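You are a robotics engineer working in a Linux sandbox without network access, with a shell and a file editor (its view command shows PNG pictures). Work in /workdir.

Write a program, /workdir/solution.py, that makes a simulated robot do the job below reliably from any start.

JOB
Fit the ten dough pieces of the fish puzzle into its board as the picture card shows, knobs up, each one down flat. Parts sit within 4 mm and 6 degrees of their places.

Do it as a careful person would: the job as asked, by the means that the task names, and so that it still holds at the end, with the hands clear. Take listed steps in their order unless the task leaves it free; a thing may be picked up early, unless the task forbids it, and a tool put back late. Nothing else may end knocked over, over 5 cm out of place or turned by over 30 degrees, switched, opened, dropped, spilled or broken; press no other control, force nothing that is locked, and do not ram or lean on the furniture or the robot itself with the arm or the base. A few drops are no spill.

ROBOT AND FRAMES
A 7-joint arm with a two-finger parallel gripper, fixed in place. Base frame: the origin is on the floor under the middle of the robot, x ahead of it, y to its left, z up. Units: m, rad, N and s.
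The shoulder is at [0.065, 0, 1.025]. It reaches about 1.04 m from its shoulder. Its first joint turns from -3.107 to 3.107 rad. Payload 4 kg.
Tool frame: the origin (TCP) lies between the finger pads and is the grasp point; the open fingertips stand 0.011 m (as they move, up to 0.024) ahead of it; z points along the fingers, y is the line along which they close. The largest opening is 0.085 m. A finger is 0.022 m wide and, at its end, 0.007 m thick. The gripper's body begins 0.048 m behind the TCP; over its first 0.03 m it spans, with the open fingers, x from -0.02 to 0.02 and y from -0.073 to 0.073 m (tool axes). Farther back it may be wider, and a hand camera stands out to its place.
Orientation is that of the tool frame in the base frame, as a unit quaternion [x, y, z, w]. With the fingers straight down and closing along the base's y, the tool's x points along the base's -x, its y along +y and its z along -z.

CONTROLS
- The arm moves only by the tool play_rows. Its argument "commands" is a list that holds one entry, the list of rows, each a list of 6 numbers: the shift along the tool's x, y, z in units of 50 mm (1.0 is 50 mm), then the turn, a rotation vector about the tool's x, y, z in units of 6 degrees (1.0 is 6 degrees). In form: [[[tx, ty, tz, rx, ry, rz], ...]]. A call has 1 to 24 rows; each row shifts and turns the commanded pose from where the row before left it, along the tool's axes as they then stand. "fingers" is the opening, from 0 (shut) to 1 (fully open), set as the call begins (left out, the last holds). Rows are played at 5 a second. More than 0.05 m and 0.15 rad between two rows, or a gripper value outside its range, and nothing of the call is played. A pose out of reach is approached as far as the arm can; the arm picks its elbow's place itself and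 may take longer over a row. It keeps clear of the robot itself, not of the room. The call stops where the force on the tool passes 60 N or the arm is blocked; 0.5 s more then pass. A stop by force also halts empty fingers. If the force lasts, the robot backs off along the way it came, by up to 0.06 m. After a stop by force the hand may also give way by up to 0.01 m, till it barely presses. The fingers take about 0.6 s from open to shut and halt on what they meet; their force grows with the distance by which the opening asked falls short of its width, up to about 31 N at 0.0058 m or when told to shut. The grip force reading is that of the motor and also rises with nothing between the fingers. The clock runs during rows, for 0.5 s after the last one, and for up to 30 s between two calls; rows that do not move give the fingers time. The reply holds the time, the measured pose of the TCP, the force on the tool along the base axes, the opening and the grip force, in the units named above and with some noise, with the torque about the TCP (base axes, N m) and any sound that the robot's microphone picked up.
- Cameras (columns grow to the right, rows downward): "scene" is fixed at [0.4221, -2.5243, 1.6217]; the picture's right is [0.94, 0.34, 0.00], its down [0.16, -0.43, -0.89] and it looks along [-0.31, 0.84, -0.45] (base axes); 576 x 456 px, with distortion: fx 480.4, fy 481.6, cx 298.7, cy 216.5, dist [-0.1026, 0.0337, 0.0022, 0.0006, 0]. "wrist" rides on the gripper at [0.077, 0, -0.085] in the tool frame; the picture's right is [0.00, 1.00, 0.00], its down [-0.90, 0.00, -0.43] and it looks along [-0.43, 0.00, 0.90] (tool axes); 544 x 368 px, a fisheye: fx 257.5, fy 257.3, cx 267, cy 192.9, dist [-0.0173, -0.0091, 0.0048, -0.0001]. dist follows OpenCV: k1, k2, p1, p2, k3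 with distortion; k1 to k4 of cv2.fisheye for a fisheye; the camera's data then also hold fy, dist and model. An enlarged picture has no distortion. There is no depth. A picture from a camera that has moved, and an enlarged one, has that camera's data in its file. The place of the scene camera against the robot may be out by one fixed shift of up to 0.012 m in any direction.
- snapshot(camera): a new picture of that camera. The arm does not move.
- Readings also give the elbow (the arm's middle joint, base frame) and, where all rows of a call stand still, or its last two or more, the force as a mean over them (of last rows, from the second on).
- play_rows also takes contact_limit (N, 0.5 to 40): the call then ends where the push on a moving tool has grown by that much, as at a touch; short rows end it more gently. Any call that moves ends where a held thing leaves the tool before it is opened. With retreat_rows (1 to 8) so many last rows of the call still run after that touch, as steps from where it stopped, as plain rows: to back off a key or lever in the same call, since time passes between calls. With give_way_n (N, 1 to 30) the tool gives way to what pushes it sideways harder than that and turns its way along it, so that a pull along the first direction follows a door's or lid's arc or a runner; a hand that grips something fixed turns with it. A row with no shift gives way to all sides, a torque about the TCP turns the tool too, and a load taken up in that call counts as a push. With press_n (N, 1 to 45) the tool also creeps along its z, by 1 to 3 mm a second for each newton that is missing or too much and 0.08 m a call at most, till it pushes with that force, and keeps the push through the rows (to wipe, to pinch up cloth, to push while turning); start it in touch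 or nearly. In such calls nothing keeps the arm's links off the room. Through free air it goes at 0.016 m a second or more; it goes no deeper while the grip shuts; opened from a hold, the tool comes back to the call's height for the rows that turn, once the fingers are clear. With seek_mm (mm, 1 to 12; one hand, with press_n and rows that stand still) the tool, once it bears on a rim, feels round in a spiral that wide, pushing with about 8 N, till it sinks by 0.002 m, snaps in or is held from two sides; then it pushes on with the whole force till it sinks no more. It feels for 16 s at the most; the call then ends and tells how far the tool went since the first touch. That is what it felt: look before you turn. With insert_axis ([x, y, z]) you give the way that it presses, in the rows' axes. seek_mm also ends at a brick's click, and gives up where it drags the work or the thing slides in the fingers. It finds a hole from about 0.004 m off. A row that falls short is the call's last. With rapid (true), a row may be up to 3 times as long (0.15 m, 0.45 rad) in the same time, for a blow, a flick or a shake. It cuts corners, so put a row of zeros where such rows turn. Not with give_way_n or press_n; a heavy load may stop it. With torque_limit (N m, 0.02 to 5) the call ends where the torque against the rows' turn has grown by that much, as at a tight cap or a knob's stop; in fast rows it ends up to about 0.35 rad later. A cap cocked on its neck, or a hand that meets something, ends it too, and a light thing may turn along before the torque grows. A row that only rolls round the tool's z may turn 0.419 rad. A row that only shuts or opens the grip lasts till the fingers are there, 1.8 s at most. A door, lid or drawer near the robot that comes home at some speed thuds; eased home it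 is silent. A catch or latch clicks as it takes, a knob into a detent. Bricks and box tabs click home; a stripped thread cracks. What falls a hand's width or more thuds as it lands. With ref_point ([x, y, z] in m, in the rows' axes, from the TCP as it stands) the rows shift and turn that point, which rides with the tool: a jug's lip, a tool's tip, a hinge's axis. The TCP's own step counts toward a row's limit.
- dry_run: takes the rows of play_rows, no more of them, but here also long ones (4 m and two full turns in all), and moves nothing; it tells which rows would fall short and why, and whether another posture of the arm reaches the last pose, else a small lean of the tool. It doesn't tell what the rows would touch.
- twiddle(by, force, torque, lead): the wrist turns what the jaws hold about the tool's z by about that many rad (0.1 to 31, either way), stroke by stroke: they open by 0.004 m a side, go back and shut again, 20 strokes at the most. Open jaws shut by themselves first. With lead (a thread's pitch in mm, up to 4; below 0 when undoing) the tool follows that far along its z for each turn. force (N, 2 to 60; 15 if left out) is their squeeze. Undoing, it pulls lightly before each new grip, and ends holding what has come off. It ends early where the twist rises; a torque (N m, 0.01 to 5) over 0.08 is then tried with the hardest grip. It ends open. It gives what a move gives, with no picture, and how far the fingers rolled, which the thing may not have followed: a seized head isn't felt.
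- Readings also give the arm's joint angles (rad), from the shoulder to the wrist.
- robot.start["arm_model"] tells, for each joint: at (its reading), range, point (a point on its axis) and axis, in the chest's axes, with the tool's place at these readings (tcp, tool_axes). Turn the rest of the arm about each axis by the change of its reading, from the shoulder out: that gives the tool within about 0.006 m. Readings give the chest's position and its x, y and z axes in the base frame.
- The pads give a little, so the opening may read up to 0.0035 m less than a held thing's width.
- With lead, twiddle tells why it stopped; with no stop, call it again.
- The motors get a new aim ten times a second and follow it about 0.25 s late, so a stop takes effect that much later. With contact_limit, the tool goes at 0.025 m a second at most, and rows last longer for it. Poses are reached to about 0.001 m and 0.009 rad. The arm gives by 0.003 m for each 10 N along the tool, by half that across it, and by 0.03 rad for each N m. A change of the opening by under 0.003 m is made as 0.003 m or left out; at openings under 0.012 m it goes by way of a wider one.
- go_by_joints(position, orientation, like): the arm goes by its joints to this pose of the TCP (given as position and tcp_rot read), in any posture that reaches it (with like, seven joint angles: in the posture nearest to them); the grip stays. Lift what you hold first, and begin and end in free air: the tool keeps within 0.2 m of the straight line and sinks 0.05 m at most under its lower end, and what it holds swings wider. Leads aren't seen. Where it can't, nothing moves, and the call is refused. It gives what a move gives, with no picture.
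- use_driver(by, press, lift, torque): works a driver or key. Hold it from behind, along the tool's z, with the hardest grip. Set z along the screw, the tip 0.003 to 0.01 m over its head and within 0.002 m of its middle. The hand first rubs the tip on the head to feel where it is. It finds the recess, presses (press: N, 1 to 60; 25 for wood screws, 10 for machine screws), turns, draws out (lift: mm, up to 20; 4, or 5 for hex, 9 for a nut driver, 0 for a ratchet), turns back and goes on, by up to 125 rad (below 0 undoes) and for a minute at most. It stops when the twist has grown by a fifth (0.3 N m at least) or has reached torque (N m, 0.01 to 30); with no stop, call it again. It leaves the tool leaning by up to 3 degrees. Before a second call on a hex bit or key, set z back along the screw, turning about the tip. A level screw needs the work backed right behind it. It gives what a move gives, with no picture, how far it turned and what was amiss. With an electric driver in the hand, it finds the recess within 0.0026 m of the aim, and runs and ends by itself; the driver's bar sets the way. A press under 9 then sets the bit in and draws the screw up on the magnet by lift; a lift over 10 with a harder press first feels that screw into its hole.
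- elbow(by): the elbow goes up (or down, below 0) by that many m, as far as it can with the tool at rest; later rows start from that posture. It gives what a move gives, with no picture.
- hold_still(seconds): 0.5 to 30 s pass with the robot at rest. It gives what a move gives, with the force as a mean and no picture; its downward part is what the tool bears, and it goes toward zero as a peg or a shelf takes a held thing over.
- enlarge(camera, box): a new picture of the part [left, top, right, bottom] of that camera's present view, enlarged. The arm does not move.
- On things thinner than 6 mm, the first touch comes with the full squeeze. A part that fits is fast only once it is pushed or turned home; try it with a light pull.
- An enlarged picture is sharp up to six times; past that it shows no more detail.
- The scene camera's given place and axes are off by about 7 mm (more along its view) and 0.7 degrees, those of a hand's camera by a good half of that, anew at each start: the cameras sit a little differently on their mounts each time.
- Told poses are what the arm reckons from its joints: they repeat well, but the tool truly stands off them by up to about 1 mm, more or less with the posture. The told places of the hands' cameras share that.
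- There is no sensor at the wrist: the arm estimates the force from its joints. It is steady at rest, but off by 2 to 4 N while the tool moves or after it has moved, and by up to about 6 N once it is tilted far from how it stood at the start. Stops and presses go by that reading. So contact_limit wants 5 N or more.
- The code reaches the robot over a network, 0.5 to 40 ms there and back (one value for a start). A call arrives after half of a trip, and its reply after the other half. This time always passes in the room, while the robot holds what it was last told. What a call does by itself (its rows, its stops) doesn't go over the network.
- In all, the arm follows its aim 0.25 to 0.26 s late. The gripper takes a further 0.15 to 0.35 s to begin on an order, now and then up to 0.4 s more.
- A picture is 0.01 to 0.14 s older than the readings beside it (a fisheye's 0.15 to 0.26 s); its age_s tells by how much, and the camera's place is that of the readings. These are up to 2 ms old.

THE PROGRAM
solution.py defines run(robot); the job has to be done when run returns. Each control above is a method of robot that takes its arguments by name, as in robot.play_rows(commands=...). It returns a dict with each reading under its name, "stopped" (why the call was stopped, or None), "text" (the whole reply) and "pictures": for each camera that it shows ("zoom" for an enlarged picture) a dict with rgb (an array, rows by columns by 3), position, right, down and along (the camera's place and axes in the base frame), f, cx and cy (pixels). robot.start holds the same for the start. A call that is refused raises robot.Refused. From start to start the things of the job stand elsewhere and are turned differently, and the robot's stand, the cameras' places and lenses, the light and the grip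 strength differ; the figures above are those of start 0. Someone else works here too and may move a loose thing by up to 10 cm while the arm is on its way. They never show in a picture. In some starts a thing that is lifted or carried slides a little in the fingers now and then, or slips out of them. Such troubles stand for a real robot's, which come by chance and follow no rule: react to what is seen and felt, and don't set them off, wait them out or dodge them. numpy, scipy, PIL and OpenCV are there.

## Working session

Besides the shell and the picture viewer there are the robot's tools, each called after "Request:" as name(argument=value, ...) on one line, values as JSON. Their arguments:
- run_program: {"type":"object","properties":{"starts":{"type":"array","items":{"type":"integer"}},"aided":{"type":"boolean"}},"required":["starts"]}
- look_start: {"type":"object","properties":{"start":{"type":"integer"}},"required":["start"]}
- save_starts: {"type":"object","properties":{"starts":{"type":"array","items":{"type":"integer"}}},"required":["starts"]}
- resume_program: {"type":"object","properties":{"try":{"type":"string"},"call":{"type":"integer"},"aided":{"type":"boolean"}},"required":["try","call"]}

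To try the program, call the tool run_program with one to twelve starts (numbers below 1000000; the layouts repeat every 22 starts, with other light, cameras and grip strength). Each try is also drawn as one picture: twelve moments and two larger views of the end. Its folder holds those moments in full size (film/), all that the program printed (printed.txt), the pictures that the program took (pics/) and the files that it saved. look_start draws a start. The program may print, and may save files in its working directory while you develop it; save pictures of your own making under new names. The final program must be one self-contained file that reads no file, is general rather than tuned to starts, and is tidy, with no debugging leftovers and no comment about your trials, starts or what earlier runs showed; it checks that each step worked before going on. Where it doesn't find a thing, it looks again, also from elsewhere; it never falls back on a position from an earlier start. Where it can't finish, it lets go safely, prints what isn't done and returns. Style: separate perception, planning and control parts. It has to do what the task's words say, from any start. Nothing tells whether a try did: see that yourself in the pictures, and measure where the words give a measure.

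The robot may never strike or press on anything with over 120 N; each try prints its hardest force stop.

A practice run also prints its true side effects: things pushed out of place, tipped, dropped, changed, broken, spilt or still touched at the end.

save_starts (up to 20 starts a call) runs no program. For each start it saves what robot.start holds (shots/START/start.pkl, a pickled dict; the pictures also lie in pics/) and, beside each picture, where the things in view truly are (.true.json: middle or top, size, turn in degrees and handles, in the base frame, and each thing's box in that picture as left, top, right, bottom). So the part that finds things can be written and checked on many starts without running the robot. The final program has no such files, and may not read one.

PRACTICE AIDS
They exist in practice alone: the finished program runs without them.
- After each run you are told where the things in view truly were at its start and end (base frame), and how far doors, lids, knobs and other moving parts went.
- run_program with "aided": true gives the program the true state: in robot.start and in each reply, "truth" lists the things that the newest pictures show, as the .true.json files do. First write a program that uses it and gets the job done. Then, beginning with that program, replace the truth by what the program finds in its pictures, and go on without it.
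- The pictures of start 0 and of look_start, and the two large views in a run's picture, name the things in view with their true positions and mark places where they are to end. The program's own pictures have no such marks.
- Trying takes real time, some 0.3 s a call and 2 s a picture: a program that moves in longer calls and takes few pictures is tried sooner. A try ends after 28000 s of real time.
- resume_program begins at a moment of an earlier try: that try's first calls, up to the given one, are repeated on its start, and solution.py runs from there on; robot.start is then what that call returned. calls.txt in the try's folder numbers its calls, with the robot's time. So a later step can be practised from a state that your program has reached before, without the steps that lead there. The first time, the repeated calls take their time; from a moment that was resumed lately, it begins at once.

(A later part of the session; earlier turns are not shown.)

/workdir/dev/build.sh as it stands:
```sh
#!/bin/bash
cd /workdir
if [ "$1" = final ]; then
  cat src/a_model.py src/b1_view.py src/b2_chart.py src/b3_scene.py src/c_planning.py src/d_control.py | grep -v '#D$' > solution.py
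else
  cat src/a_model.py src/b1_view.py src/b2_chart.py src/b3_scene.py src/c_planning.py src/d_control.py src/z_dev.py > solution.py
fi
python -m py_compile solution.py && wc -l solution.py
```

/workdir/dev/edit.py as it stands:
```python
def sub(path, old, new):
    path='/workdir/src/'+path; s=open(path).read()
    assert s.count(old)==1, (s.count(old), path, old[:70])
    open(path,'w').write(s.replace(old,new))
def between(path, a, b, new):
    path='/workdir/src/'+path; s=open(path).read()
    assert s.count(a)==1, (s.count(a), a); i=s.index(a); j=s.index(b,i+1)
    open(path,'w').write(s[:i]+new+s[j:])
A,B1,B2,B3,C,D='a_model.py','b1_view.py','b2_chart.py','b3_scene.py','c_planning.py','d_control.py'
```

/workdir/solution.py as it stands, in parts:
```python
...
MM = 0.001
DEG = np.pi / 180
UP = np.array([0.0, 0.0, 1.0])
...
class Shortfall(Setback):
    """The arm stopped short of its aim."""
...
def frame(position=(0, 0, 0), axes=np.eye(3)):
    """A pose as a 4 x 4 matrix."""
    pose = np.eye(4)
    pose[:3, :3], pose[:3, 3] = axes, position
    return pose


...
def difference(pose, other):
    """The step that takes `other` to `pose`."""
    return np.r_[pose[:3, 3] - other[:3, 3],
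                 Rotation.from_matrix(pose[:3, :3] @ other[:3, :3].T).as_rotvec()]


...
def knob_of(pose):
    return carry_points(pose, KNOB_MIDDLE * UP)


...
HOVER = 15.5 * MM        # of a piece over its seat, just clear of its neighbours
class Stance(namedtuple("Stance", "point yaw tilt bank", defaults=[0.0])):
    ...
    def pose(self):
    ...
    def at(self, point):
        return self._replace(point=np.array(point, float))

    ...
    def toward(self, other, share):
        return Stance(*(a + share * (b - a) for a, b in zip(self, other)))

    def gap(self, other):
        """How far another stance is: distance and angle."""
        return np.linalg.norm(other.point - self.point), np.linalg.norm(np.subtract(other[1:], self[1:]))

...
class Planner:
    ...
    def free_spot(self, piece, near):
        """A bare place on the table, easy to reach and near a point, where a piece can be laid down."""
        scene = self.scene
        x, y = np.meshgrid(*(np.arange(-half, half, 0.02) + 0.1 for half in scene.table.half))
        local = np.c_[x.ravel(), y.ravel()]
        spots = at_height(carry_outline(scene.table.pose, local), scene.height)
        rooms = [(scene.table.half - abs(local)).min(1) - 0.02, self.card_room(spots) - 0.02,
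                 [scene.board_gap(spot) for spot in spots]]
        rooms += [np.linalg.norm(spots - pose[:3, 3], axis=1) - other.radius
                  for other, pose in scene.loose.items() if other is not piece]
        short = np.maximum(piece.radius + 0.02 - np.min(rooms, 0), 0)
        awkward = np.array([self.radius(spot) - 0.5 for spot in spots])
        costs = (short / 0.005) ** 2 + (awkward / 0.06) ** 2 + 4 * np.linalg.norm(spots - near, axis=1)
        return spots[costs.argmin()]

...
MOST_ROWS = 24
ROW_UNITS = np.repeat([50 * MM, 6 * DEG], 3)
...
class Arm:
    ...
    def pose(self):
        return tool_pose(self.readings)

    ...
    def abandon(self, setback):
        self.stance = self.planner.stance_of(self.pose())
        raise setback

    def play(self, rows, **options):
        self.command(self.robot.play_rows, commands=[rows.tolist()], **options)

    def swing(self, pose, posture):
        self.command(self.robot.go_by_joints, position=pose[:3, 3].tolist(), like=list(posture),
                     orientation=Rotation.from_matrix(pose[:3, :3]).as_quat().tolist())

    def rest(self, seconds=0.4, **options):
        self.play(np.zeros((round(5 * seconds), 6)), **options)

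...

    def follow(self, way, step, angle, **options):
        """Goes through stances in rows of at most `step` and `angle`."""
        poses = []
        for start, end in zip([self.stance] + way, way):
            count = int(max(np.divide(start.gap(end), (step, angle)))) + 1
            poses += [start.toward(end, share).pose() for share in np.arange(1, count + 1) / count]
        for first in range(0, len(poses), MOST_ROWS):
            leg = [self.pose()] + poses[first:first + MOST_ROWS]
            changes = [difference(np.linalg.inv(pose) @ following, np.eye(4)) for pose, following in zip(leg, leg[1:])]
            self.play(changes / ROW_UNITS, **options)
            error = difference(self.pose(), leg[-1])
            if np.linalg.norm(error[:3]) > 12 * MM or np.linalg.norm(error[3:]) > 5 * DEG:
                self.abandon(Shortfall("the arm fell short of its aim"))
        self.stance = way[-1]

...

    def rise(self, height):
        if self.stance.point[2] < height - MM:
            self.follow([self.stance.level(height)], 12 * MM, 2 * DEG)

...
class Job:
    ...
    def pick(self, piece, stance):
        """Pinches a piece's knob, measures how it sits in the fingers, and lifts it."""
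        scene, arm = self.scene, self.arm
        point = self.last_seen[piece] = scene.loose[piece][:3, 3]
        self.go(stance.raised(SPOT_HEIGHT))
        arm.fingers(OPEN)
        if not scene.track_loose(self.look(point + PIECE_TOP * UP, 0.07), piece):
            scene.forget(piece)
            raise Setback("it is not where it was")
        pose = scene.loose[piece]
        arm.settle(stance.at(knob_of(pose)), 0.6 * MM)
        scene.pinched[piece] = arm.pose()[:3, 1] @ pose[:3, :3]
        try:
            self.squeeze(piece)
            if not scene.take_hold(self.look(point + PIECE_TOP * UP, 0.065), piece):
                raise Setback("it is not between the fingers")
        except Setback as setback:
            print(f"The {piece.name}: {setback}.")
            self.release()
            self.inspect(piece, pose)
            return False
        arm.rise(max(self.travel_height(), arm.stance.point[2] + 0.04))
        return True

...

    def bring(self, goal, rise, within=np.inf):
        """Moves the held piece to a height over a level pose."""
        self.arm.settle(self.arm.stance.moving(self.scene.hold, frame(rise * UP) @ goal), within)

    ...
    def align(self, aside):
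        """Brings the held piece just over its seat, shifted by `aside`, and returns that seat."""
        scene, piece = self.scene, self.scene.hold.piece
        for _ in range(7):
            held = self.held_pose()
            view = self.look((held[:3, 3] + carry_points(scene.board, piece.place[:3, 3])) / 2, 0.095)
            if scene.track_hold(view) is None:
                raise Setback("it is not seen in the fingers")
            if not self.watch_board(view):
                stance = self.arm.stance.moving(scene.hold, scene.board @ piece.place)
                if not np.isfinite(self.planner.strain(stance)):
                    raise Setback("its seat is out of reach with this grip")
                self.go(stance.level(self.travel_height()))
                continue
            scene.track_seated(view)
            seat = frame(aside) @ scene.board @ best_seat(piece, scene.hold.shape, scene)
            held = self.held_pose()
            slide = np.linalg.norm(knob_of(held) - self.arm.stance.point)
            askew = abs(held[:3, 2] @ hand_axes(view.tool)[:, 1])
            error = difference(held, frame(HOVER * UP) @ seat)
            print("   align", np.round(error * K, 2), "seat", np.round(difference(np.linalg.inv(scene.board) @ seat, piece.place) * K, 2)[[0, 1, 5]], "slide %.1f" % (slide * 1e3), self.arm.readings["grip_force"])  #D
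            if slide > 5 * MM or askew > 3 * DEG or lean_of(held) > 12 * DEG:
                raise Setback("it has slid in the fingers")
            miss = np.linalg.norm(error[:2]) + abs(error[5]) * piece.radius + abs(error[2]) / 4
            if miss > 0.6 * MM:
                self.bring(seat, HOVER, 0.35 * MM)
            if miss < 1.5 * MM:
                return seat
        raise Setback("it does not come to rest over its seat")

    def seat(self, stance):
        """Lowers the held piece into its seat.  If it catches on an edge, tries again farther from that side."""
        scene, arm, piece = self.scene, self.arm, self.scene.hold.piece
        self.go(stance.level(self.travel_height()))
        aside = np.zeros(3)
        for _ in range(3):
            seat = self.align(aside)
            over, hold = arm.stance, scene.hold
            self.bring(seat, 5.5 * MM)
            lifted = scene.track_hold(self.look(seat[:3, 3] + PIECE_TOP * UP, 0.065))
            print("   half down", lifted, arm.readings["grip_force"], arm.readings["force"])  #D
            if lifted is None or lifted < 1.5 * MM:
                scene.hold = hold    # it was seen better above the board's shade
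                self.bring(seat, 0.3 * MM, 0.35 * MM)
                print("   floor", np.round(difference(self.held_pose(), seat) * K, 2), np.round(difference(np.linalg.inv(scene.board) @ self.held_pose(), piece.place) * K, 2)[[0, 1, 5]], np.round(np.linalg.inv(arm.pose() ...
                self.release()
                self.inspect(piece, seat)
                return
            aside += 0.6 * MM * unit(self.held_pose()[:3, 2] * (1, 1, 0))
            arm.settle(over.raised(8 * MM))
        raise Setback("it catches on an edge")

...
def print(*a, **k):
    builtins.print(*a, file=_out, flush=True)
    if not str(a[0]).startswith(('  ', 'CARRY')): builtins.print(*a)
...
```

```bash
cd /workdir; python - <<'EOF'
exec(open('dev/edit.py').read())
between(D,"    def follow(self, way","    def rise(self, height):",'''    def expect(self, pose):
        error = difference(self.pose(), pose)
        if np.linalg.norm(error[:3]) > 12 * MM or np.linalg.norm(error[3:]) > 5 * DEG:
            self.abandon(Shortfall("the arm fell short of its aim"))

    def follow(self, way, step, angle, **options):
        """Goes through stances in rows of at most `step` and `angle`."""
        poses = []
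        for start, end in zip([self.stance] + way, way):
            count = int(max(np.divide(start.gap(end), (step, angle)))) + 1
            poses += [start.toward(end, share).pose() for share in np.arange(1, count + 1) / count]
        for first in range(0, len(poses), MOST_ROWS):
            leg = [self.pose()] + poses[first:first + MOST_ROWS]
            changes = [difference(np.linalg.inv(pose) @ following, np.eye(4)) for pose, following in zip(leg, leg[1:])]
            self.play(changes / ROW_UNITS, **options)
            self.expect(leg[-1])
        self.stance = way[-1]

    def settle(self, goal):
        """Makes a short, exact move and comes to rest."""
        try:
            self.swing(goal.pose(), self.readings["joint angles"])
        except Refusal:
            print("   REFUSED settle")  #D
            self.follow([goal], 8 * MM, 2 * DEG)
        self.stance = goal
        self.rest()
        self.expect(goal.pose())

''')
sub(D,"arm.settle(stance.at(knob_of(pose)), 0.6 * MM)","arm.settle(stance.at(knob_of(pose)))")
sub(D,"def bring(self, goal, rise, within=np.inf):","def bring(self, goal, rise):")
sub(D,"frame(rise * UP) @ goal), within)","frame(rise * UP) @ goal))")
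sub(D,"self.bring(seat, HOVER, 0.35 * MM)","self.bring(seat, HOVER)")
sub(D,"self.bring(seat, 0.3 * MM, 0.35 * MM)","self.bring(seat, 0.3 * MM)")
sub(D,'''            if miss > 0.6 * MM:
''','''            if miss > 0.8 * MM:
''')
sub(C,"np.arange(-half, half, 0.02) + 0.1 for half in scene.table.half","np.linspace(0.09 - half, half - 0.09, 36) for half in scene.table.half")
EOF
dev/build.sh final; grep -n "#D\|print(" solution.py | cut -c1-140; awk 'length>120' solution.py | wc -l; python -m pyflakes solution.py 2>&1 | head; cat > dev/unused.py <<'EOF'
import ast,collections,re
src=open('/workdir/solution.py').read(); t=ast.parse(src)
loads=collections.Counter()
for n in ast.walk(t):
    if isinstance(n,ast.Name) and isinstance(n.ctx,ast.Load): loads[n.id]+=1
    if isinstance(n,ast.Attribute) and isinstance(n.ctx,ast.Load): loads[n.attr]+=1
for n in ast.walk(t):
    if isinstance(n,(ast.FunctionDef,ast.ClassDef)) and not loads[n.name] and not n.name.startswith('__'): print('def',n.name)
    if isinstance(n,ast.Name) and isinstance(n.ctx,ast.Store) and not loads[n.id] and n.id!='_': print('name',n.id,n.lineno)
    if isinstance(n,ast.Attribute) and isinstance(n.ctx,ast.Store) and not loads[n.attr]: print('attr',n.attr,n.lineno)
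    if isinstance(n,(ast.Import,ast.ImportFrom)):
        for a in n.names:
            if not loads[a.asname or a.name]: print('import',a.name)
    if isinstance(n,ast.FunctionDef):
        l={m.id for m in ast.walk(n) if isinstance(m,ast.Name) and isinstance(m.ctx,ast.Load)}
        for v in {m.id for m in ast.walk(n) if isinstance(m,ast.Name) and isinstance(m.ctx,ast.Store)}|{a.arg for a in n.args.args}:
            if v not in l and v not in('_','self'): print('local',n.name,v)
EOF
python dev/unused.py
```

```text
1957 solution.py
1750:            print(f"The {piece.name}: {setback}.")
1881:                print(f"While recovering, {setback}.")
1920:                print(f"The {piece.name}: {setback}.")
1950:                print(f"Setback: {setback}.")
1953:        print(f"Not in place: {', '.join(left)}." if left else "All ten pieces are down flat in their places.")
0
python3.13: No module named pyflakes
```

```bash
cd /workdir; dev/build.sh
```

```text
2016 solution.py
```

Request:
run_program(starts=[57,58,59,60,61,62,63,64,65,67])

```text
start 57: the program ran to its end; ended at 652 s after 592 calls; force stops 0; side effects: none; picture: runs/072_start57/film.png
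truly, at the start (base frame, m): puzzle board middle [0.589, 0.47, 0.738], turned -43.0 degrees; puzzle piece middle [0.852, 0.279, 0.747], turned 132.0 degrees; puzzle piece middle [0.38, 0.405, 0.747], turned 163.0 degrees; puzzle piece middle [0.666, 0.132, 0.747], turned -113.0 degrees; puzzle piece middle [0.456, 0.729, 0.747], turned 34.0 degrees; puzzle piece middle [0.501, 0.223, 0.747], turned 132.0 degrees; puzzle piece middle [0.375, 0.627, 0.747], turned 48.0 degrees; puzzle piece middle [0.691, 0.28, 0.747], turned 115.0 degrees; puzzle piece middle [0.266, 0.473, 0.747], turned -94.0 degrees; puzzle piece middle [0.756, 0.208, 0.747], turned -29.0 degrees; puzzle piece middle [0.338, 0.536, 0.747], turned -178.0 degrees
truly, at the end (base frame, m): puzzle board middle [0.589, 0.47, 0.738], turned -43.0 degrees; puzzle piece middle [0.522, 0.534, 0.755], turned -43.0 degrees; puzzle piece middle [0.579, 0.521, 0.755], turned -44.0 degrees; puzzle piece middle [0.541, 0.48, 0.755], turned -43.0 degrees; puzzle piece middle [0.614, 0.485, 0.755], turned -43.0 degrees; puzzle piece middle [0.577, 0.447, 0.755], turned -43.0 degrees; puzzle piece middle [0.627, 0.436, 0.755], turned -43.0 degrees; puzzle piece middle [0.679, 0.421, 0.755], turned -42.0 degrees; puzzle piece middle [0.641, 0.383, 0.755], turned -42.0 degrees; puzzle piece middle [0.648, 0.513, 0.755], turned -43.0 degrees; puzzle piece middle [0.549, 0.415, 0.755], turned -43.0 degrees; picture card middle [0.846, 0.594, 0.858], turned -46.0 degrees
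The purple upper tail: a move was cut short (the held thing left the tool; the commanded pose is now the measured one).
All ten pieces are down flat in their places.
calls 592 pics 109 real 375 attempts [2, 1, 1, 1, 1, 1, 3, 1, 1, 1]
worst offset [0.71 1.06]

start 58: the program ran to its end; ended at 511 s after 487 calls; force stops 0; side effects: none; picture: runs/072_start58/film.png
truly, at the start (base frame, m): puzzle board middle [0.426, 0.437, 0.738], turned -44.0 degrees; puzzle piece middle [0.613, 0.317, 0.747], turned -58.0 degrees; puzzle piece middle [0.186, 0.349, 0.747], turned -162.0 degrees; puzzle piece middle [0.419, 0.145, 0.747], turned -110.0 degrees; puzzle piece middle [0.317, 0.67, 0.747], turned -71.0 degrees; puzzle piece middle [0.314, 0.27, 0.747], turned 62.0 degrees; puzzle piece middle [0.143, 0.492, 0.747], turned -107.0 degrees; puzzle piece middle [0.645, 0.196, 0.747], turned -91.0 degrees; puzzle piece middle [0.06, 0.436, 0.747], turned 87.0 degrees; puzzle piece middle [0.543, 0.133, 0.747], turned 125.0 degrees; puzzle piece middle [0.158, 0.649, 0.747], turned 32.0 degrees; picture card middle [0.647, 0.556, 0.858], turned -43.0 degrees
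truly, at the end (base frame, m): puzzle board middle [0.426, 0.437, 0.738], turned -44.0 degrees; puzzle piece middle [0.359, 0.503, 0.755], turned -45.0 degrees; puzzle piece middle [0.416, 0.488, 0.755], turned -44.0 degrees; puzzle piece middle [0.378, 0.449, 0.755], turned -44.0 degrees; puzzle piece middle [0.451, 0.452, 0.755], turned -44.0 degrees; puzzle piece middle [0.413, 0.414, 0.755], turned -43.0 degrees; puzzle piece middle [0.464, 0.404, 0.755], turned -45.0 degrees; puzzle piece middle [0.515, 0.387, 0.755], turned -44.0 degrees; puzzle piece middle [0.475, 0.35, 0.755], turned -45.0 degrees; puzzle piece middle [0.487, 0.479, 0.755], turned -44.0 degrees; puzzle piece middle [0.384, 0.383, 0.755], turned -44.0 degrees; picture card middle [0.647, 0.556, 0.858], turned -43.0 degrees
All ten pieces are down flat in their places.
calls 487 pics 97 real 287 attempts [1, 1, 1, 1, 1, 1, 1, 1, 1, 1]
worst offset [1.23 1.02]

start 59: the program ran to its end; ended at 769 s after 709 calls; force stops 0; side effects: none; picture: runs/072_start59/film.png
truly, at the start (base frame, m): puzzle board middle [0.547, 0.476, 0.738], turned -48.0 degrees; puzzle piece middle [0.752, 0.319, 0.747], turned -126.0 degrees; puzzle piece middle [0.358, 0.381, 0.747], turned 99.0 degrees; puzzle piece middle [0.467, 0.242, 0.747], turned 141.0 degrees; puzzle piece middle [0.336, 0.612, 0.747], turned 92.0 degrees; puzzle piece middle [0.618, 0.217, 0.747], turned -18.0 degrees; puzzle piece middle [0.148, 0.459, 0.747], turned 40.0 degrees; puzzle piece middle [0.737, 0.187, 0.747], turned -15.0 degrees; puzzle piece middle [0.257, 0.532, 0.747], turned 23.0 degrees; puzzle piece middle [0.611, 0.081, 0.747], turned 17.0 degrees; puzzle piece middle [0.185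, 0.656, 0.747], turned -78.0 degrees
truly, at the end (base frame, m): puzzle board middle [0.547, 0.476, 0.738], turned -48.0 degrees; puzzle piece middle [0.485, 0.546, 0.755], turned -48.0 degrees; puzzle piece middle [0.541, 0.528, 0.755], turned -48.0 degrees; puzzle piece middle [0.501, 0.491, 0.755], turned -50.0 degrees; puzzle piece middle [0.572, 0.489, 0.755], turned -48.0 degrees; puzzle piece middle [0.533, 0.454, 0.755], turned -48.0 degrees; puzzle piece middle [0.581, 0.44, 0.755], turned -49.0 degrees; puzzle piece middle [0.633, 0.419, 0.755], turned -48.0 degrees; puzzle piece middle [0.59, 0.385, 0.755], turned -48.0 degrees; puzzle piece middle [0.61, 0.514, 0.755], turned -49.0 degrees; puzzle piece middle [0.502, 0.426, 0.755], turned -46.0 degrees; picture card middle [0.668, 0.69, 0.858], turned -46.0 degrees
truly, parts that move: mini oven door turns from 0 (shut) to 88 (open) degrees: -0 at the start, -0 to -0 on the way, -0 at the end; top drawer slides from 0 (shut) to 475 (open) mm: 0 at the start, 0 to 0 on the way, 0 at the end
The yellow head: a move was cut short (stopped in row 4: the held thing left the tool; the commanded pose is now the measured one).
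The pink lower middle: the grip is too weak.
The pink lower middle: the grip is too weak.
The orange lower tail: a move was cut short (stopped in row 10: the held thing left the tool; the commanded pose is now the measured one).
The blue lower front: a move was cut short (stopped in row 9: the held thing left the tool; the commanded pose is now the measured one).
All ten pieces are down flat in their places.
calls 709 pics 127 real 414 attempts [3, 1, 3, 1, 3, 1, 1, 3, 1, 1]
worst offset [2.69 2.37]

start 60: the program ran to its end; ended at 495 s after 478 calls; force stops 0; side effects: none; picture: runs/072_start60/film.png
truly, at the start (base frame, m): puzzle board middle [0.477, 0.336, 0.738], turned -45.0 degrees; puzzle piece middle [0.658, 0.16, 0.747], turned 162.0 degrees; puzzle piece middle [0.314, 0.149, 0.747], turned 138.0 degrees; puzzle piece middle [0.562, 0.081, 0.747], turned -21.0 degrees; puzzle piece middle [0.292, 0.258, 0.747], turned 93.0 degrees; puzzle piece middle [0.441, 0.099, 0.747], turned 69.0 degrees; puzzle piece middle [0.272, 0.493, 0.747], turned -102.0 degrees; puzzle piece middle [0.738, 0.305, 0.747], turned -90.0 degrees; puzzle piece middle [0.192, 0.327, 0.747], turned 31.0 degrees; puzzle piece middle [0.542, -0.022, 0.747], turned -60.0 degrees; puzzle piece middle [0.105, 0.428, 0.747], turned -54.0 degrees; picture card middle [0.618, 0.568, 0.858], turned -47.0 degrees
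truly, at the end (base frame, m): puzzle board middle [0.477, 0.336, 0.738], turned -45.0 degrees; puzzle piece middle [0.411, 0.402, 0.755], turned -45.0 degrees; puzzle piece middle [0.468, 0.387, 0.755], turned -44.0 degrees; puzzle piece middle [0.429, 0.348, 0.755], turned -44.0 degrees; puzzle piece middle [0.502, 0.351, 0.755], turned -44.0 degrees; puzzle piece middle [0.464, 0.314, 0.755], turned -44.0 degrees; puzzle piece middle [0.514, 0.302, 0.755], turned -45.0 degrees; puzzle piece middle [0.566, 0.285, 0.755], turned -45.0 degrees; puzzle piece middle [0.525, 0.248, 0.755], turned -44.0 degrees; puzzle piece middle [0.538, 0.377, 0.755], turned -45.0 degrees; puzzle piece middle [0.434, 0.283, 0.755], turned -45.0 degrees; picture card middle [0.618, 0.568, 0.858], turned -47.0 degrees
All ten pieces are down flat in their places.
calls 478 pics 97 real 278 attempts [1, 1, 1, 1, 1, 1, 1, 1, 1, 1]
worst offset [1.19 0.68]

start 61: the program ran to its end; ended at 517 s after 489 calls; force stops 0; side effects: none; picture: runs/072_start61/film.png
truly, at the start (base frame, m): puzzle board middle [0.476, 0.441, 0.738], turned -40.0 degrees; puzzle piece middle [0.754, 0.37, 0.747], turned 18.0 degrees; puzzle piece middle [0.232, 0.418, 0.747], turned -146.0 degrees; puzzle piece middle [0.537, 0.093, 0.747], turned 141.0 degrees; puzzle piece middle [0.241, 0.756, 0.747], turned 156.0 degrees; puzzle piece middle [0.302, 0.276, 0.747], turned 90.0 degrees; puzzle piece middle [0.328, 0.629, 0.747], turned 102.0 degrees; puzzle piece middle [0.414, 0.237, 0.747], turned 144.0 degrees; puzzle piece middle [0.095, 0.543, 0.747], turned 125.0 degrees; puzzle piece middle [0.478, 0.183, 0.747], turned -73.0 degrees; puzzle piece middle [0.232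, 0.531, 0.747], turned -60.0 degrees
truly, at the end (base frame, m): puzzle board middle [0.476, 0.441, 0.738], turned -40.0 degrees; puzzle piece middle [0.405, 0.501, 0.755], turned -39.0 degrees; puzzle piece middle [0.462, 0.492, 0.755], turned -38.0 degrees; puzzle piece middle [0.427, 0.449, 0.755], turned -39.0 degrees; puzzle piece middle [0.499, 0.458, 0.755], turned -39.0 degrees; puzzle piece middle [0.465, 0.417, 0.755], turned -39.0 degrees; puzzle piece middle [0.516, 0.411, 0.755], turned -40.0 degrees; puzzle piece middle [0.569, 0.398, 0.755], turned -39.0 degrees; puzzle piece middle [0.532, 0.358, 0.755], turned -39.0 degrees; puzzle piece middle [0.533, 0.487, 0.755], turned -39.0 degrees; puzzle piece middle [0.438, 0.383, 0.755], turned -40.0 degrees; picture card middle [0.653, 0.637, 0.858], turned -39.0 degrees
All ten pieces are down flat in their places.
calls 489 pics 98 real 285 attempts [1, 1, 1, 1, 1, 1, 1, 1, 1, 1]
worst offset [0.97 2.31]

start 62: the program ran to its end; ended at 625 s after 602 calls; force stops 0; side effects: none; picture: runs/072_start62/film.png
truly, at the start (base frame, m): puzzle board middle [0.519, 0.375, 0.738], turned -44.0 degrees; puzzle piece middle [0.694, 0.233, 0.747], turned -13.0 degrees; puzzle piece middle [0.286, 0.304, 0.747], turned 31.0 degrees; puzzle piece middle [0.78, 0.167, 0.747], turned 45.0 degrees; puzzle piece middle [0.397, 0.66, 0.747], turned -61.0 degrees; puzzle piece middle [0.439, 0.198, 0.747], turned -30.0 degrees; puzzle piece middle [0.328, 0.515, 0.747], turned -15.0 degrees; puzzle piece middle [0.615, 0.02, 0.747], turned -167.0 degrees; puzzle piece middle [0.256, 0.411, 0.747], turned -16.0 degrees; puzzle piece middle [0.527, 0.109, 0.747], turned 149.0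 degrees; puzzle piece middle [0.173, 0.492, 0.747], turned -76.0 degrees
truly, at the end (base frame, m): puzzle board middle [0.519, 0.375, 0.738], turned -44.0 degrees; puzzle piece middle [0.453, 0.441, 0.755], turned -44.0 degrees; puzzle piece middle [0.508, 0.426, 0.755], turned -44.0 degrees; puzzle piece middle [0.471, 0.386, 0.755], turned -46.0 degrees; puzzle piece middle [0.544, 0.39, 0.755], turned -45.0 degrees; puzzle piece middle [0.506, 0.352, 0.755], turned -44.0 degrees; puzzle piece middle [0.556, 0.341, 0.755], turned -44.0 degrees; puzzle piece middle [0.608, 0.324, 0.755], turned -45.0 degrees; puzzle piece middle [0.568, 0.287, 0.755], turned -44.0 degrees; puzzle piece middle [0.579, 0.417, 0.755], turned -45.0 degrees; puzzle piece middle [0.477, 0.32, 0.755], turned -44.0 degrees; picture card middle [0.771, 0.507, 0.858], turned -51.0 degrees
truly, parts that move: top drawer slides from 0 (shut) to 475 (open) mm: 0 at the start, 0 to 0 on the way, 0 at the end; mini oven door turns from 0 (shut) to 88 (open) degrees: -0 at the start, -0 to -0 on the way, -0 at the end
The orange lower tail: it is not where it was.
The blue top fin: the grip is too weak.
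The pink lower middle: the grip is too weak.
The blue top fin: the grip is too weak.
The blue top fin: the grip is too weak.
The blue top fin: the grip is too weak.
All ten pieces are down flat in their places.
calls 602 pics 112 real 339 attempts [1, 1, 1, 1, 2, 1, 1, 2, 5, 1]
worst offset [1.58 1.35]

start 63: the program ran to its end; ended at 962 s after 897 calls; force stops 0; side effects: none; picture: runs/072_start63/film.png
truly, at the start (base frame, m): puzzle board middle [0.552, 0.39, 0.738], turned -44.0 degrees; puzzle piece middle [0.645, 0.128, 0.747], turned 54.0 degrees; puzzle piece middle [0.341, 0.29, 0.747], turned 145.0 degrees; puzzle piece middle [0.473, 0.134, 0.747], turned -97.0 degrees; puzzle piece middle [0.326, 0.698, 0.747], turned 162.0 degrees; puzzle piece middle [0.403, 0.2, 0.747], turned -66.0 degrees; puzzle piece middle [0.29, 0.495, 0.747], turned -59.0 degrees; puzzle piece middle [0.757, 0.193, 0.747], turned -150.0 degrees; puzzle piece middle [0.244, 0.375, 0.747], turned -141.0 degrees; puzzle piece middle [0.596, 0.036, 0.747], turned -173.0 degrees; puzzle piece middle [0.272, 0.597, 0.747], turned 162.0 degrees
truly, at the end (base frame, m): puzzle board middle [0.552, 0.39, 0.738], turned -44.0 degrees; puzzle piece middle [0.485, 0.455, 0.755], turned -43.0 degrees; puzzle piece middle [0.542, 0.441, 0.755], turned -43.0 degrees; puzzle piece middle [0.503, 0.402, 0.755], turned -43.0 degrees; puzzle piece middle [0.577, 0.406, 0.755], turned -44.0 degrees; puzzle piece middle [0.54, 0.367, 0.755], turned -43.0 degrees; puzzle piece middle [0.59, 0.357, 0.755], turned -44.0 degrees; puzzle piece middle [0.642, 0.341, 0.755], turned -44.0 degrees; puzzle piece middle [0.603, 0.303, 0.755], turned -43.0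 degrees; puzzle piece middle [0.611, 0.432, 0.755], turned -44.0 degrees; puzzle piece middle [0.51, 0.335, 0.755], turned -43.0 degrees; picture card middle [0.693, 0.608, 0.858], turned -43.0 degrees
The red upper front: a move was cut short (stopped in row 8: the held thing left the tool; the commanded pose is now the measured one).
The purple upper tail: it is not between the fingers.
Not in place: purple upper tail.
calls 897 pics 184 real 526 attempts [1, 2, 1, 1, 1, 1, 2, 1, 1, 1]
worst offset [0.83 0.72]

start 64: the program ran to its end; ended at 520 s after 491 calls; force stops 0; side effects: none; picture: runs/072_start64/film.png
truly, at the start (base frame, m): puzzle board middle [0.555, 0.39, 0.738], turned -46.0 degrees; puzzle piece middle [0.875, 0.312, 0.747], turned -165.0 degrees; puzzle piece middle [0.45, 0.58, 0.747], turned -9.0 degrees; puzzle piece middle [0.31, 0.613, 0.747], turned 166.0 degrees; puzzle piece middle [0.399, 0.306, 0.747], turned -47.0 degrees; puzzle piece middle [0.297, 0.456, 0.747], turned 142.0 degrees; puzzle piece middle [0.714, 0.224, 0.747], turned 61.0 degrees; puzzle piece middle [0.502, 0.184, 0.747], turned 152.0 degrees; puzzle piece middle [0.653, 0.069, 0.747], turned 76.0 degrees; puzzle piece middle [0.237, 0.51, 0.747], turned -97.0 degrees
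truly, at the end (base frame, m): puzzle board middle [0.555, 0.39, 0.738], turned -46.0 degrees; puzzle piece middle [0.491, 0.458, 0.755], turned -47.0 degrees; puzzle piece middle [0.547, 0.441, 0.755], turned -47.0 degrees; puzzle piece middle [0.507, 0.403, 0.755], turned -48.0 degrees; puzzle piece middle [0.581, 0.405, 0.755], turned -46.0 degrees; puzzle piece middle [0.541, 0.368, 0.755], turned -48.0 degrees; puzzle piece middle [0.59, 0.355, 0.755], turned -47.0 degrees; puzzle piece middle [0.643, 0.337, 0.755], turned -46.0 degrees; puzzle piece middle [0.602, 0.301, 0.755], turned -46.0 degrees; puzzle piece middle [0.618, 0.429, 0.755], turned -45.0 degrees; puzzle piece middle [0.511, 0.337, 0.755], turned -46.0 degrees; picture card middle [0.75, 0.575, 0.858], turned -39.0 degrees
The blue lower front: the grip is too weak.
All ten pieces are down flat in their places.
calls 491 pics 97 real 292 attempts [1, 1, 2, 1, 1, 1, 1, 1, 1, 1]
worst offset [1.66 2.1 ]

start 65: the program ran to its end; ended at 518 s after 492 calls; force stops 0; side effects: none; picture: runs/072_start65/film.png
truly, at the start (base frame, m): puzzle board middle [0.494, 0.369, 0.738], turned -36.0 degrees; puzzle piece middle [0.662, 0.177, 0.747], turned 160.0 degrees; puzzle piece middle [0.302, 0.231, 0.747], turned 64.0 degrees; puzzle piece middle [0.492, 0.018, 0.747], turned -141.0 degrees; puzzle piece middle [0.209, 0.462, 0.747], turned 50.0 degrees; puzzle piece middle [0.416, 0.104, 0.747], turned 43.0 degrees; puzzle piece middle [0.325, 0.535, 0.747], turned 94.0 degrees; puzzle piece middle [0.597, 0.081, 0.747], turned 6.0 degrees; puzzle piece middle [0.212, 0.294, 0.747], turned -127.0 degrees; puzzle piece middle [0.655, 0.012, 0.747], turned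 -115.0 degrees; puzzle piece middle [0.116, 0.348, 0.747], turned 3.0 degrees
truly, at the end (base frame, m): puzzle board middle [0.494, 0.369, 0.738], turned -36.0 degrees; puzzle piece middle [0.419, 0.425, 0.755], turned -37.0 degrees; puzzle piece middle [0.477, 0.418, 0.755], turned -37.0 degrees; puzzle piece middle [0.444, 0.375, 0.755], turned -36.0 degrees; puzzle piece middle [0.516, 0.388, 0.755], turned -36.0 degrees; puzzle piece middle [0.485, 0.345, 0.755], turned -35.0 degrees; puzzle piece middle [0.536, 0.341, 0.755], turned -36.0 degrees; puzzle piece middle [0.59, 0.332, 0.755], turned -36.0 degrees; puzzle piece middle [0.556, 0.29, 0.755], turned -37.0 degrees; puzzle piece middle [0.548, 0.419, 0.755], turned -36.0 degrees; puzzle piece middle [0.46, 0.309, 0.755], turned -36.0 degrees; picture card middle [0.687, 0.546, 0.858], turned -42.0 degrees
truly, parts that move: mini oven door turns from 0 (shut) to 88 (open) degrees: -0 at the start, -0 to -0 on the way, -0 at the end; top drawer slides from 0 (shut) to 475 (open) mm: 0 at the start, 0 to 0 on the way, 0 at the end
The purple upper tail: it is not where it was.
All ten pieces are down flat in their places.
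calls 492 pics 101 real 292 attempts [1, 1, 1, 1, 1, 1, 2, 1, 1, 1]
worst offset [1.33 1.17]

start 67: the program ran to its end; ended at 559 s after 522 calls; force stops 0; side effects: none; picture: runs/072_start67/film.png
truly, at the start (base frame, m): puzzle board middle [0.439, 0.487, 0.738], turned -40.0 degrees; puzzle piece middle [0.577, 0.261, 0.747], turned 6.0 degrees; puzzle piece middle [0.248, 0.331, 0.747], turned 46.0 degrees; puzzle piece middle [0.665, 0.349, 0.747], turned 70.0 degrees; puzzle piece middle [0.43, 0.788, 0.747], turned 71.0 degrees; puzzle piece middle [0.353, 0.295, 0.747], turned 100.0 degrees; puzzle piece middle [0.184, 0.41, 0.747], turned -125.0 degrees; puzzle piece middle [0.467, 0.114, 0.747], turned -101.0 degrees; puzzle piece middle [0.155, 0.551, 0.747], turned -84.0 degrees; puzzle piece middle [0.614, 0.137, 0.747], turned -8.0 degrees; puzzle piece middle [0.105, 0.485, 0.747], turned -139.0 degrees
truly, at the end (base frame, m): puzzle board middle [0.439, 0.487, 0.738], turned -40.0 degrees; puzzle piece middle [0.368, 0.548, 0.755], turned -40.0 degrees; puzzle piece middle [0.425, 0.537, 0.755], turned -40.0 degrees; puzzle piece middle [0.39, 0.495, 0.755], turned -40.0 degrees; puzzle piece middle [0.462, 0.505, 0.755], turned -40.0 degrees; puzzle piece middle [0.428, 0.464, 0.755], turned -40.0 degrees; puzzle piece middle [0.479, 0.456, 0.755], turned -40.0 degrees; puzzle piece middle [0.532, 0.443, 0.755], turned -39.0 degrees; puzzle piece middle [0.495, 0.403, 0.755], turned -40.0 degrees; puzzle piece middle [0.496, 0.533, 0.755], turned -40.0 degrees; puzzle piece middle [0.401, 0.43, 0.755], turned -39.0 degrees; picture card middle [0.628, 0.641, 0.858], turned -43.0 degrees
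truly, parts that move: mini oven door turns from 0 (shut) to 88 (open) degrees: -0 at the start, -0 to -0 on the way, -0 at the end
All ten pieces are down flat in their places.
calls 522 pics 104 real 324 attempts [1, 1, 1, 2, 1, 1, 1, 1, 1, 1]
worst offset [1.04 0.96]
```

```bash
cd /workdir; ls runs | tail -5; wc -l src/*.py; tail -60 runs/072_start63/out.txt | cut -c1-220
```

```text
072_start62
072_start63
072_start64
072_start65
072_start67
  266 src/a_model.py
  300 src/b1_view.py
  156 src/b2_chart.py
  303 src/b3_scene.py
  404 src/c_planning.py
  553 src/d_control.py
   34 src/z_dev.py
 2016 total
   travel 1 [ 1.1  0.2  0.3  0.1 -0.1 -0. ] [0.433, 0.761, -0.096, 1.438, 0.028, 0.737, 0.211]
  pic 165 examine call 823 t 882.7
   board [ 0.25  0.46 -0.74 -0.01  0.02 -0.02] 0.69 127
   travel 1 [-0.9  1.  -0.3 -0.1  0.1 -0.1] [0.066, 0.787, -0.421, 1.585, 0.017, 0.497, 0.733]
   travel 1 [ 0.8 -0.6  0.5  0.   0.2  0.1] [-0.26, 0.986, -0.682, 1.47, -0.119, 0.632, 1.407]
  pic 166 examine call 831 t 892.2
   accept [('purple upper tail', -46, 0.46, 0.63), ('purple upper tail', -46, 0.47, 0.62), ('purple upper tail', -46, 0.47, 0.62)]
   travel 2 [ 0.8 -1.9 -0.7 -0.5  0.  -0.3] [0.791, 0.979, 0.356, 0.932, -0.298, 1.278, 0.923]
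   travel 2 [-1.1  1.7  0.1  0.3  0.1  0.3] [0.848, 0.878, 0.442, 1.215, -0.476, 0.99, 0.569]
   travel 2 [-0.   0.5  0.1 -0.  -0.   0. ] [0.974, 0.813, 0.485, 1.44, -0.408, 0.668, -0.017]
   travel 2 [ 0.3 -0.2  0.1 -0.2 -0.1 -0.3] [1.244, 0.92, 0.737, 1.45, -0.278, 0.639, -0.777]
   travel 2 [-0.4  0.1  0.3  0.1 -0.1  0.2] [1.237, 1.08, 0.641, 1.127, 0.106, 1.031, -1.623]
  pic 167 examine call 845 t 912.8
   tumbled purple upper tail -0.8 [0.638 0.336 0.742] [-0.03  0.24  0.97] 14
   accept [('purple upper tail', -43, 0.52, 0.69)]
   travel 1 [-0.  -0.4  0.9  0.3 -0.1 -0.2] [1.061, 0.675, 0.351, 1.611, 0.464, 0.684, -1.47]
   travel 1 [-0.3  0.9 -1.2 -0.5  0.  -0.2] [0.658, 0.391, 0.023, 1.81, 0.489, 0.597, -0.972]
   travel 1 [ 0.3 -0.3 -0.2 -0.1  0.1  0. ] [-0.11, 0.269, -0.593, 1.78, 0.255, 0.749, -0.211]
  pic 168 spot call 852 t 922.8
   travel 1 [-0.6 -0.1 -0.5 -0.1 -0.5 -0. ] [0.26, 0.405, -0.703, 1.391, 0.267, 1.435, -0.234]
  pic 169 spot call 857 t 928.3
   travel 1 [-0.8  0.1  1.1  0.1 -0.3  0.2] [0.494, 0.26, -0.611, 1.791, 0.262, 0.745, -0.222]
  pic 170 spot call 861 t 931.6
   travel 1 [-0.6 -0.5  0.4 -0.1 -0.1 -0.2] [0.169, 0.335, -0.792, 1.775, 0.101, 0.843, 0.466]
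   travel 1 [-0.6  0.4 -0.1  0.2  0.3 -0.2] [0.178, 0.374, -0.637, 1.726, -0.009, 0.993, 1.094]
   travel 1 [ 0.7  0.  -0.1  0.2 -0.2  0.4] [0.267, 0.386, -0.433, 1.709, -0.021, 1.086, 1.641]
  pic 171 spot call 869 t 940.0
   travel 1 [ 0.5  0.2  0.3 -0.2  0.3 -0.3] [0.346, 0.314, -0.323, 1.789, -0.068, 0.984, 1.15]
   travel 1 [-0.6  0.1 -0.1 -0.1 -0.   0.3] [0.464, 0.253, -0.22, 1.866, -0.051, 0.883, 0.611]
   travel 1 [-0.1 -0.  -0.   0.1 -0.1 -0.2] [0.62, 0.225, -0.112, 1.899, 0.033, 0.841, -0.024]
   travel 1 [ 0.4 -0.6 -0.1  0.4 -0.1 -0. ] [0.775, 0.237, -0.009, 1.88, 0.124, 0.878, -0.654]
   travel 1 [-0.4  0.6  0.7 -0.2  0.   0. ] [0.909, 0.288, 0.091, 1.806, 0.162, 0.986, -1.23]
   travel 1 [ 0.1 -0.1 -0.1  0.2 -0.1  0.1] [0.988, 0.342, 0.192, 1.73, 0.124, 1.089, -1.71]
  pic 172 spot call 878 t 950.9
   travel 1 [ 0.   0.1  0.2 -0.3  0.2 -0. ] [0.984, 0.382, 0.11, 1.539, 0.284, 1.127, -1.316]
   travel 1 [ 0.1 -0.7 -0.   0.1 -0.2 -0. ] [0.88, 0.354, 0.009, 1.484, 0.347, 0.955, -0.822]
   travel 1 [-0.  -0.1  0.3  0.2 -0.3 -0.2] [0.572, 0.38, -0.216, 1.382, 0.136, 0.775, -0.094]
  pic 173 spot call 884 t 957.5
   travel 1 [ 0.5 -1.3 -0.3 -0.4  0.   0.3] [0.557, 0.618, -0.176, 1.518, 0.147, 0.813, -0.098]
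  pic 174 check_board call 888 t 961.2
   board [-0.16 -0.    0.38  0.05 -0.03 -0.01] 0.81 237
  pic 175 check_board call 889 t 961.2
   confirm yellow head [ 0.05 -0.01  0.   -0.   -0.    0.03 -0.01] 0.92 98+0 [-0.17  0.37  0.89  0.09 -0.23  0.04  0.22] 0.96 98+18
  pic 176 check_board call 890 t 961.2
   confirm blue top fin [ 0.05  0.01  0.   -0.    0.   -0.03  0.  ] 1.00 82+0 [-0.03  0.26  0.64 -0.82 -0.67  0.25  0.19] 1.00 82+22
  pic 177 check_board call 891 t 961.2
   confirm orange lower tail [ 0.06 -0.04 -0.   -0.   -0.    0.01 -0.  ] 0.97 62+0 [-0.02  0.31 -0.01 -0.73 -0.02  0.04  0.06] 0.95 61+16
  pic 178 check_board call 892 t 961.2
   confirm blue lower front [ 0.07  0.08 -0.   -0.    0.    0.02 -0.08] 0.89 119+0 [ 0.33 -0.09 -1.23 -0.77  0.47  0.11 -0.41] 0.75 89+23
  pic 179 check_board call 893 t 961.2
   confirm red belly fin [ 0.01 -0.05  0.   -0.    0.    0.04  0.06] 0.99 69+0 [-0.83  0.06  1.52 -0.74 -0.51 -0.11 -0.25] 0.99 69+23
  pic 180 check_board call 894 t 961.2
   confirm pink lower middle [ 0.11  0.06  0.   -0.   -0.    0.01 -0.05] 0.89 133+0 [-0.07 -0.17  0.17  0.39 -0.16  0.11  0.08] 0.91 136+27
  pic 181 check_board call 895 t 961.2
   confirm red upper front [ 0.03  0.02 -0.    0.    0.    0.06 -0.01] 0.88 124+0 [-0.19 -0.28 -1.9  -0.28  0.09 -0.05 -0.68] 0.87 125+21
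  pic 182 check_board call 896 t 961.2
   confirm orange upper middle [ 0.19  0.08  0.   -0.    0.   -0.02 -0.17] 0.86 126+0 [ 0.02 -0.11  0.32  0.32 -0.01  0.    0.09] 0.86 126+27
  pic 183 check_board call 897 t 961.2
   confirm green rear [-1.19  0.35 -0.   -0.    0.    0.01  1.17] 1.00 94+0 [ 0.01  0.11 -0.53  0.11  0.08 -0.02 -0.11] 0.98 94+23
Not in place: purple upper tail.
```

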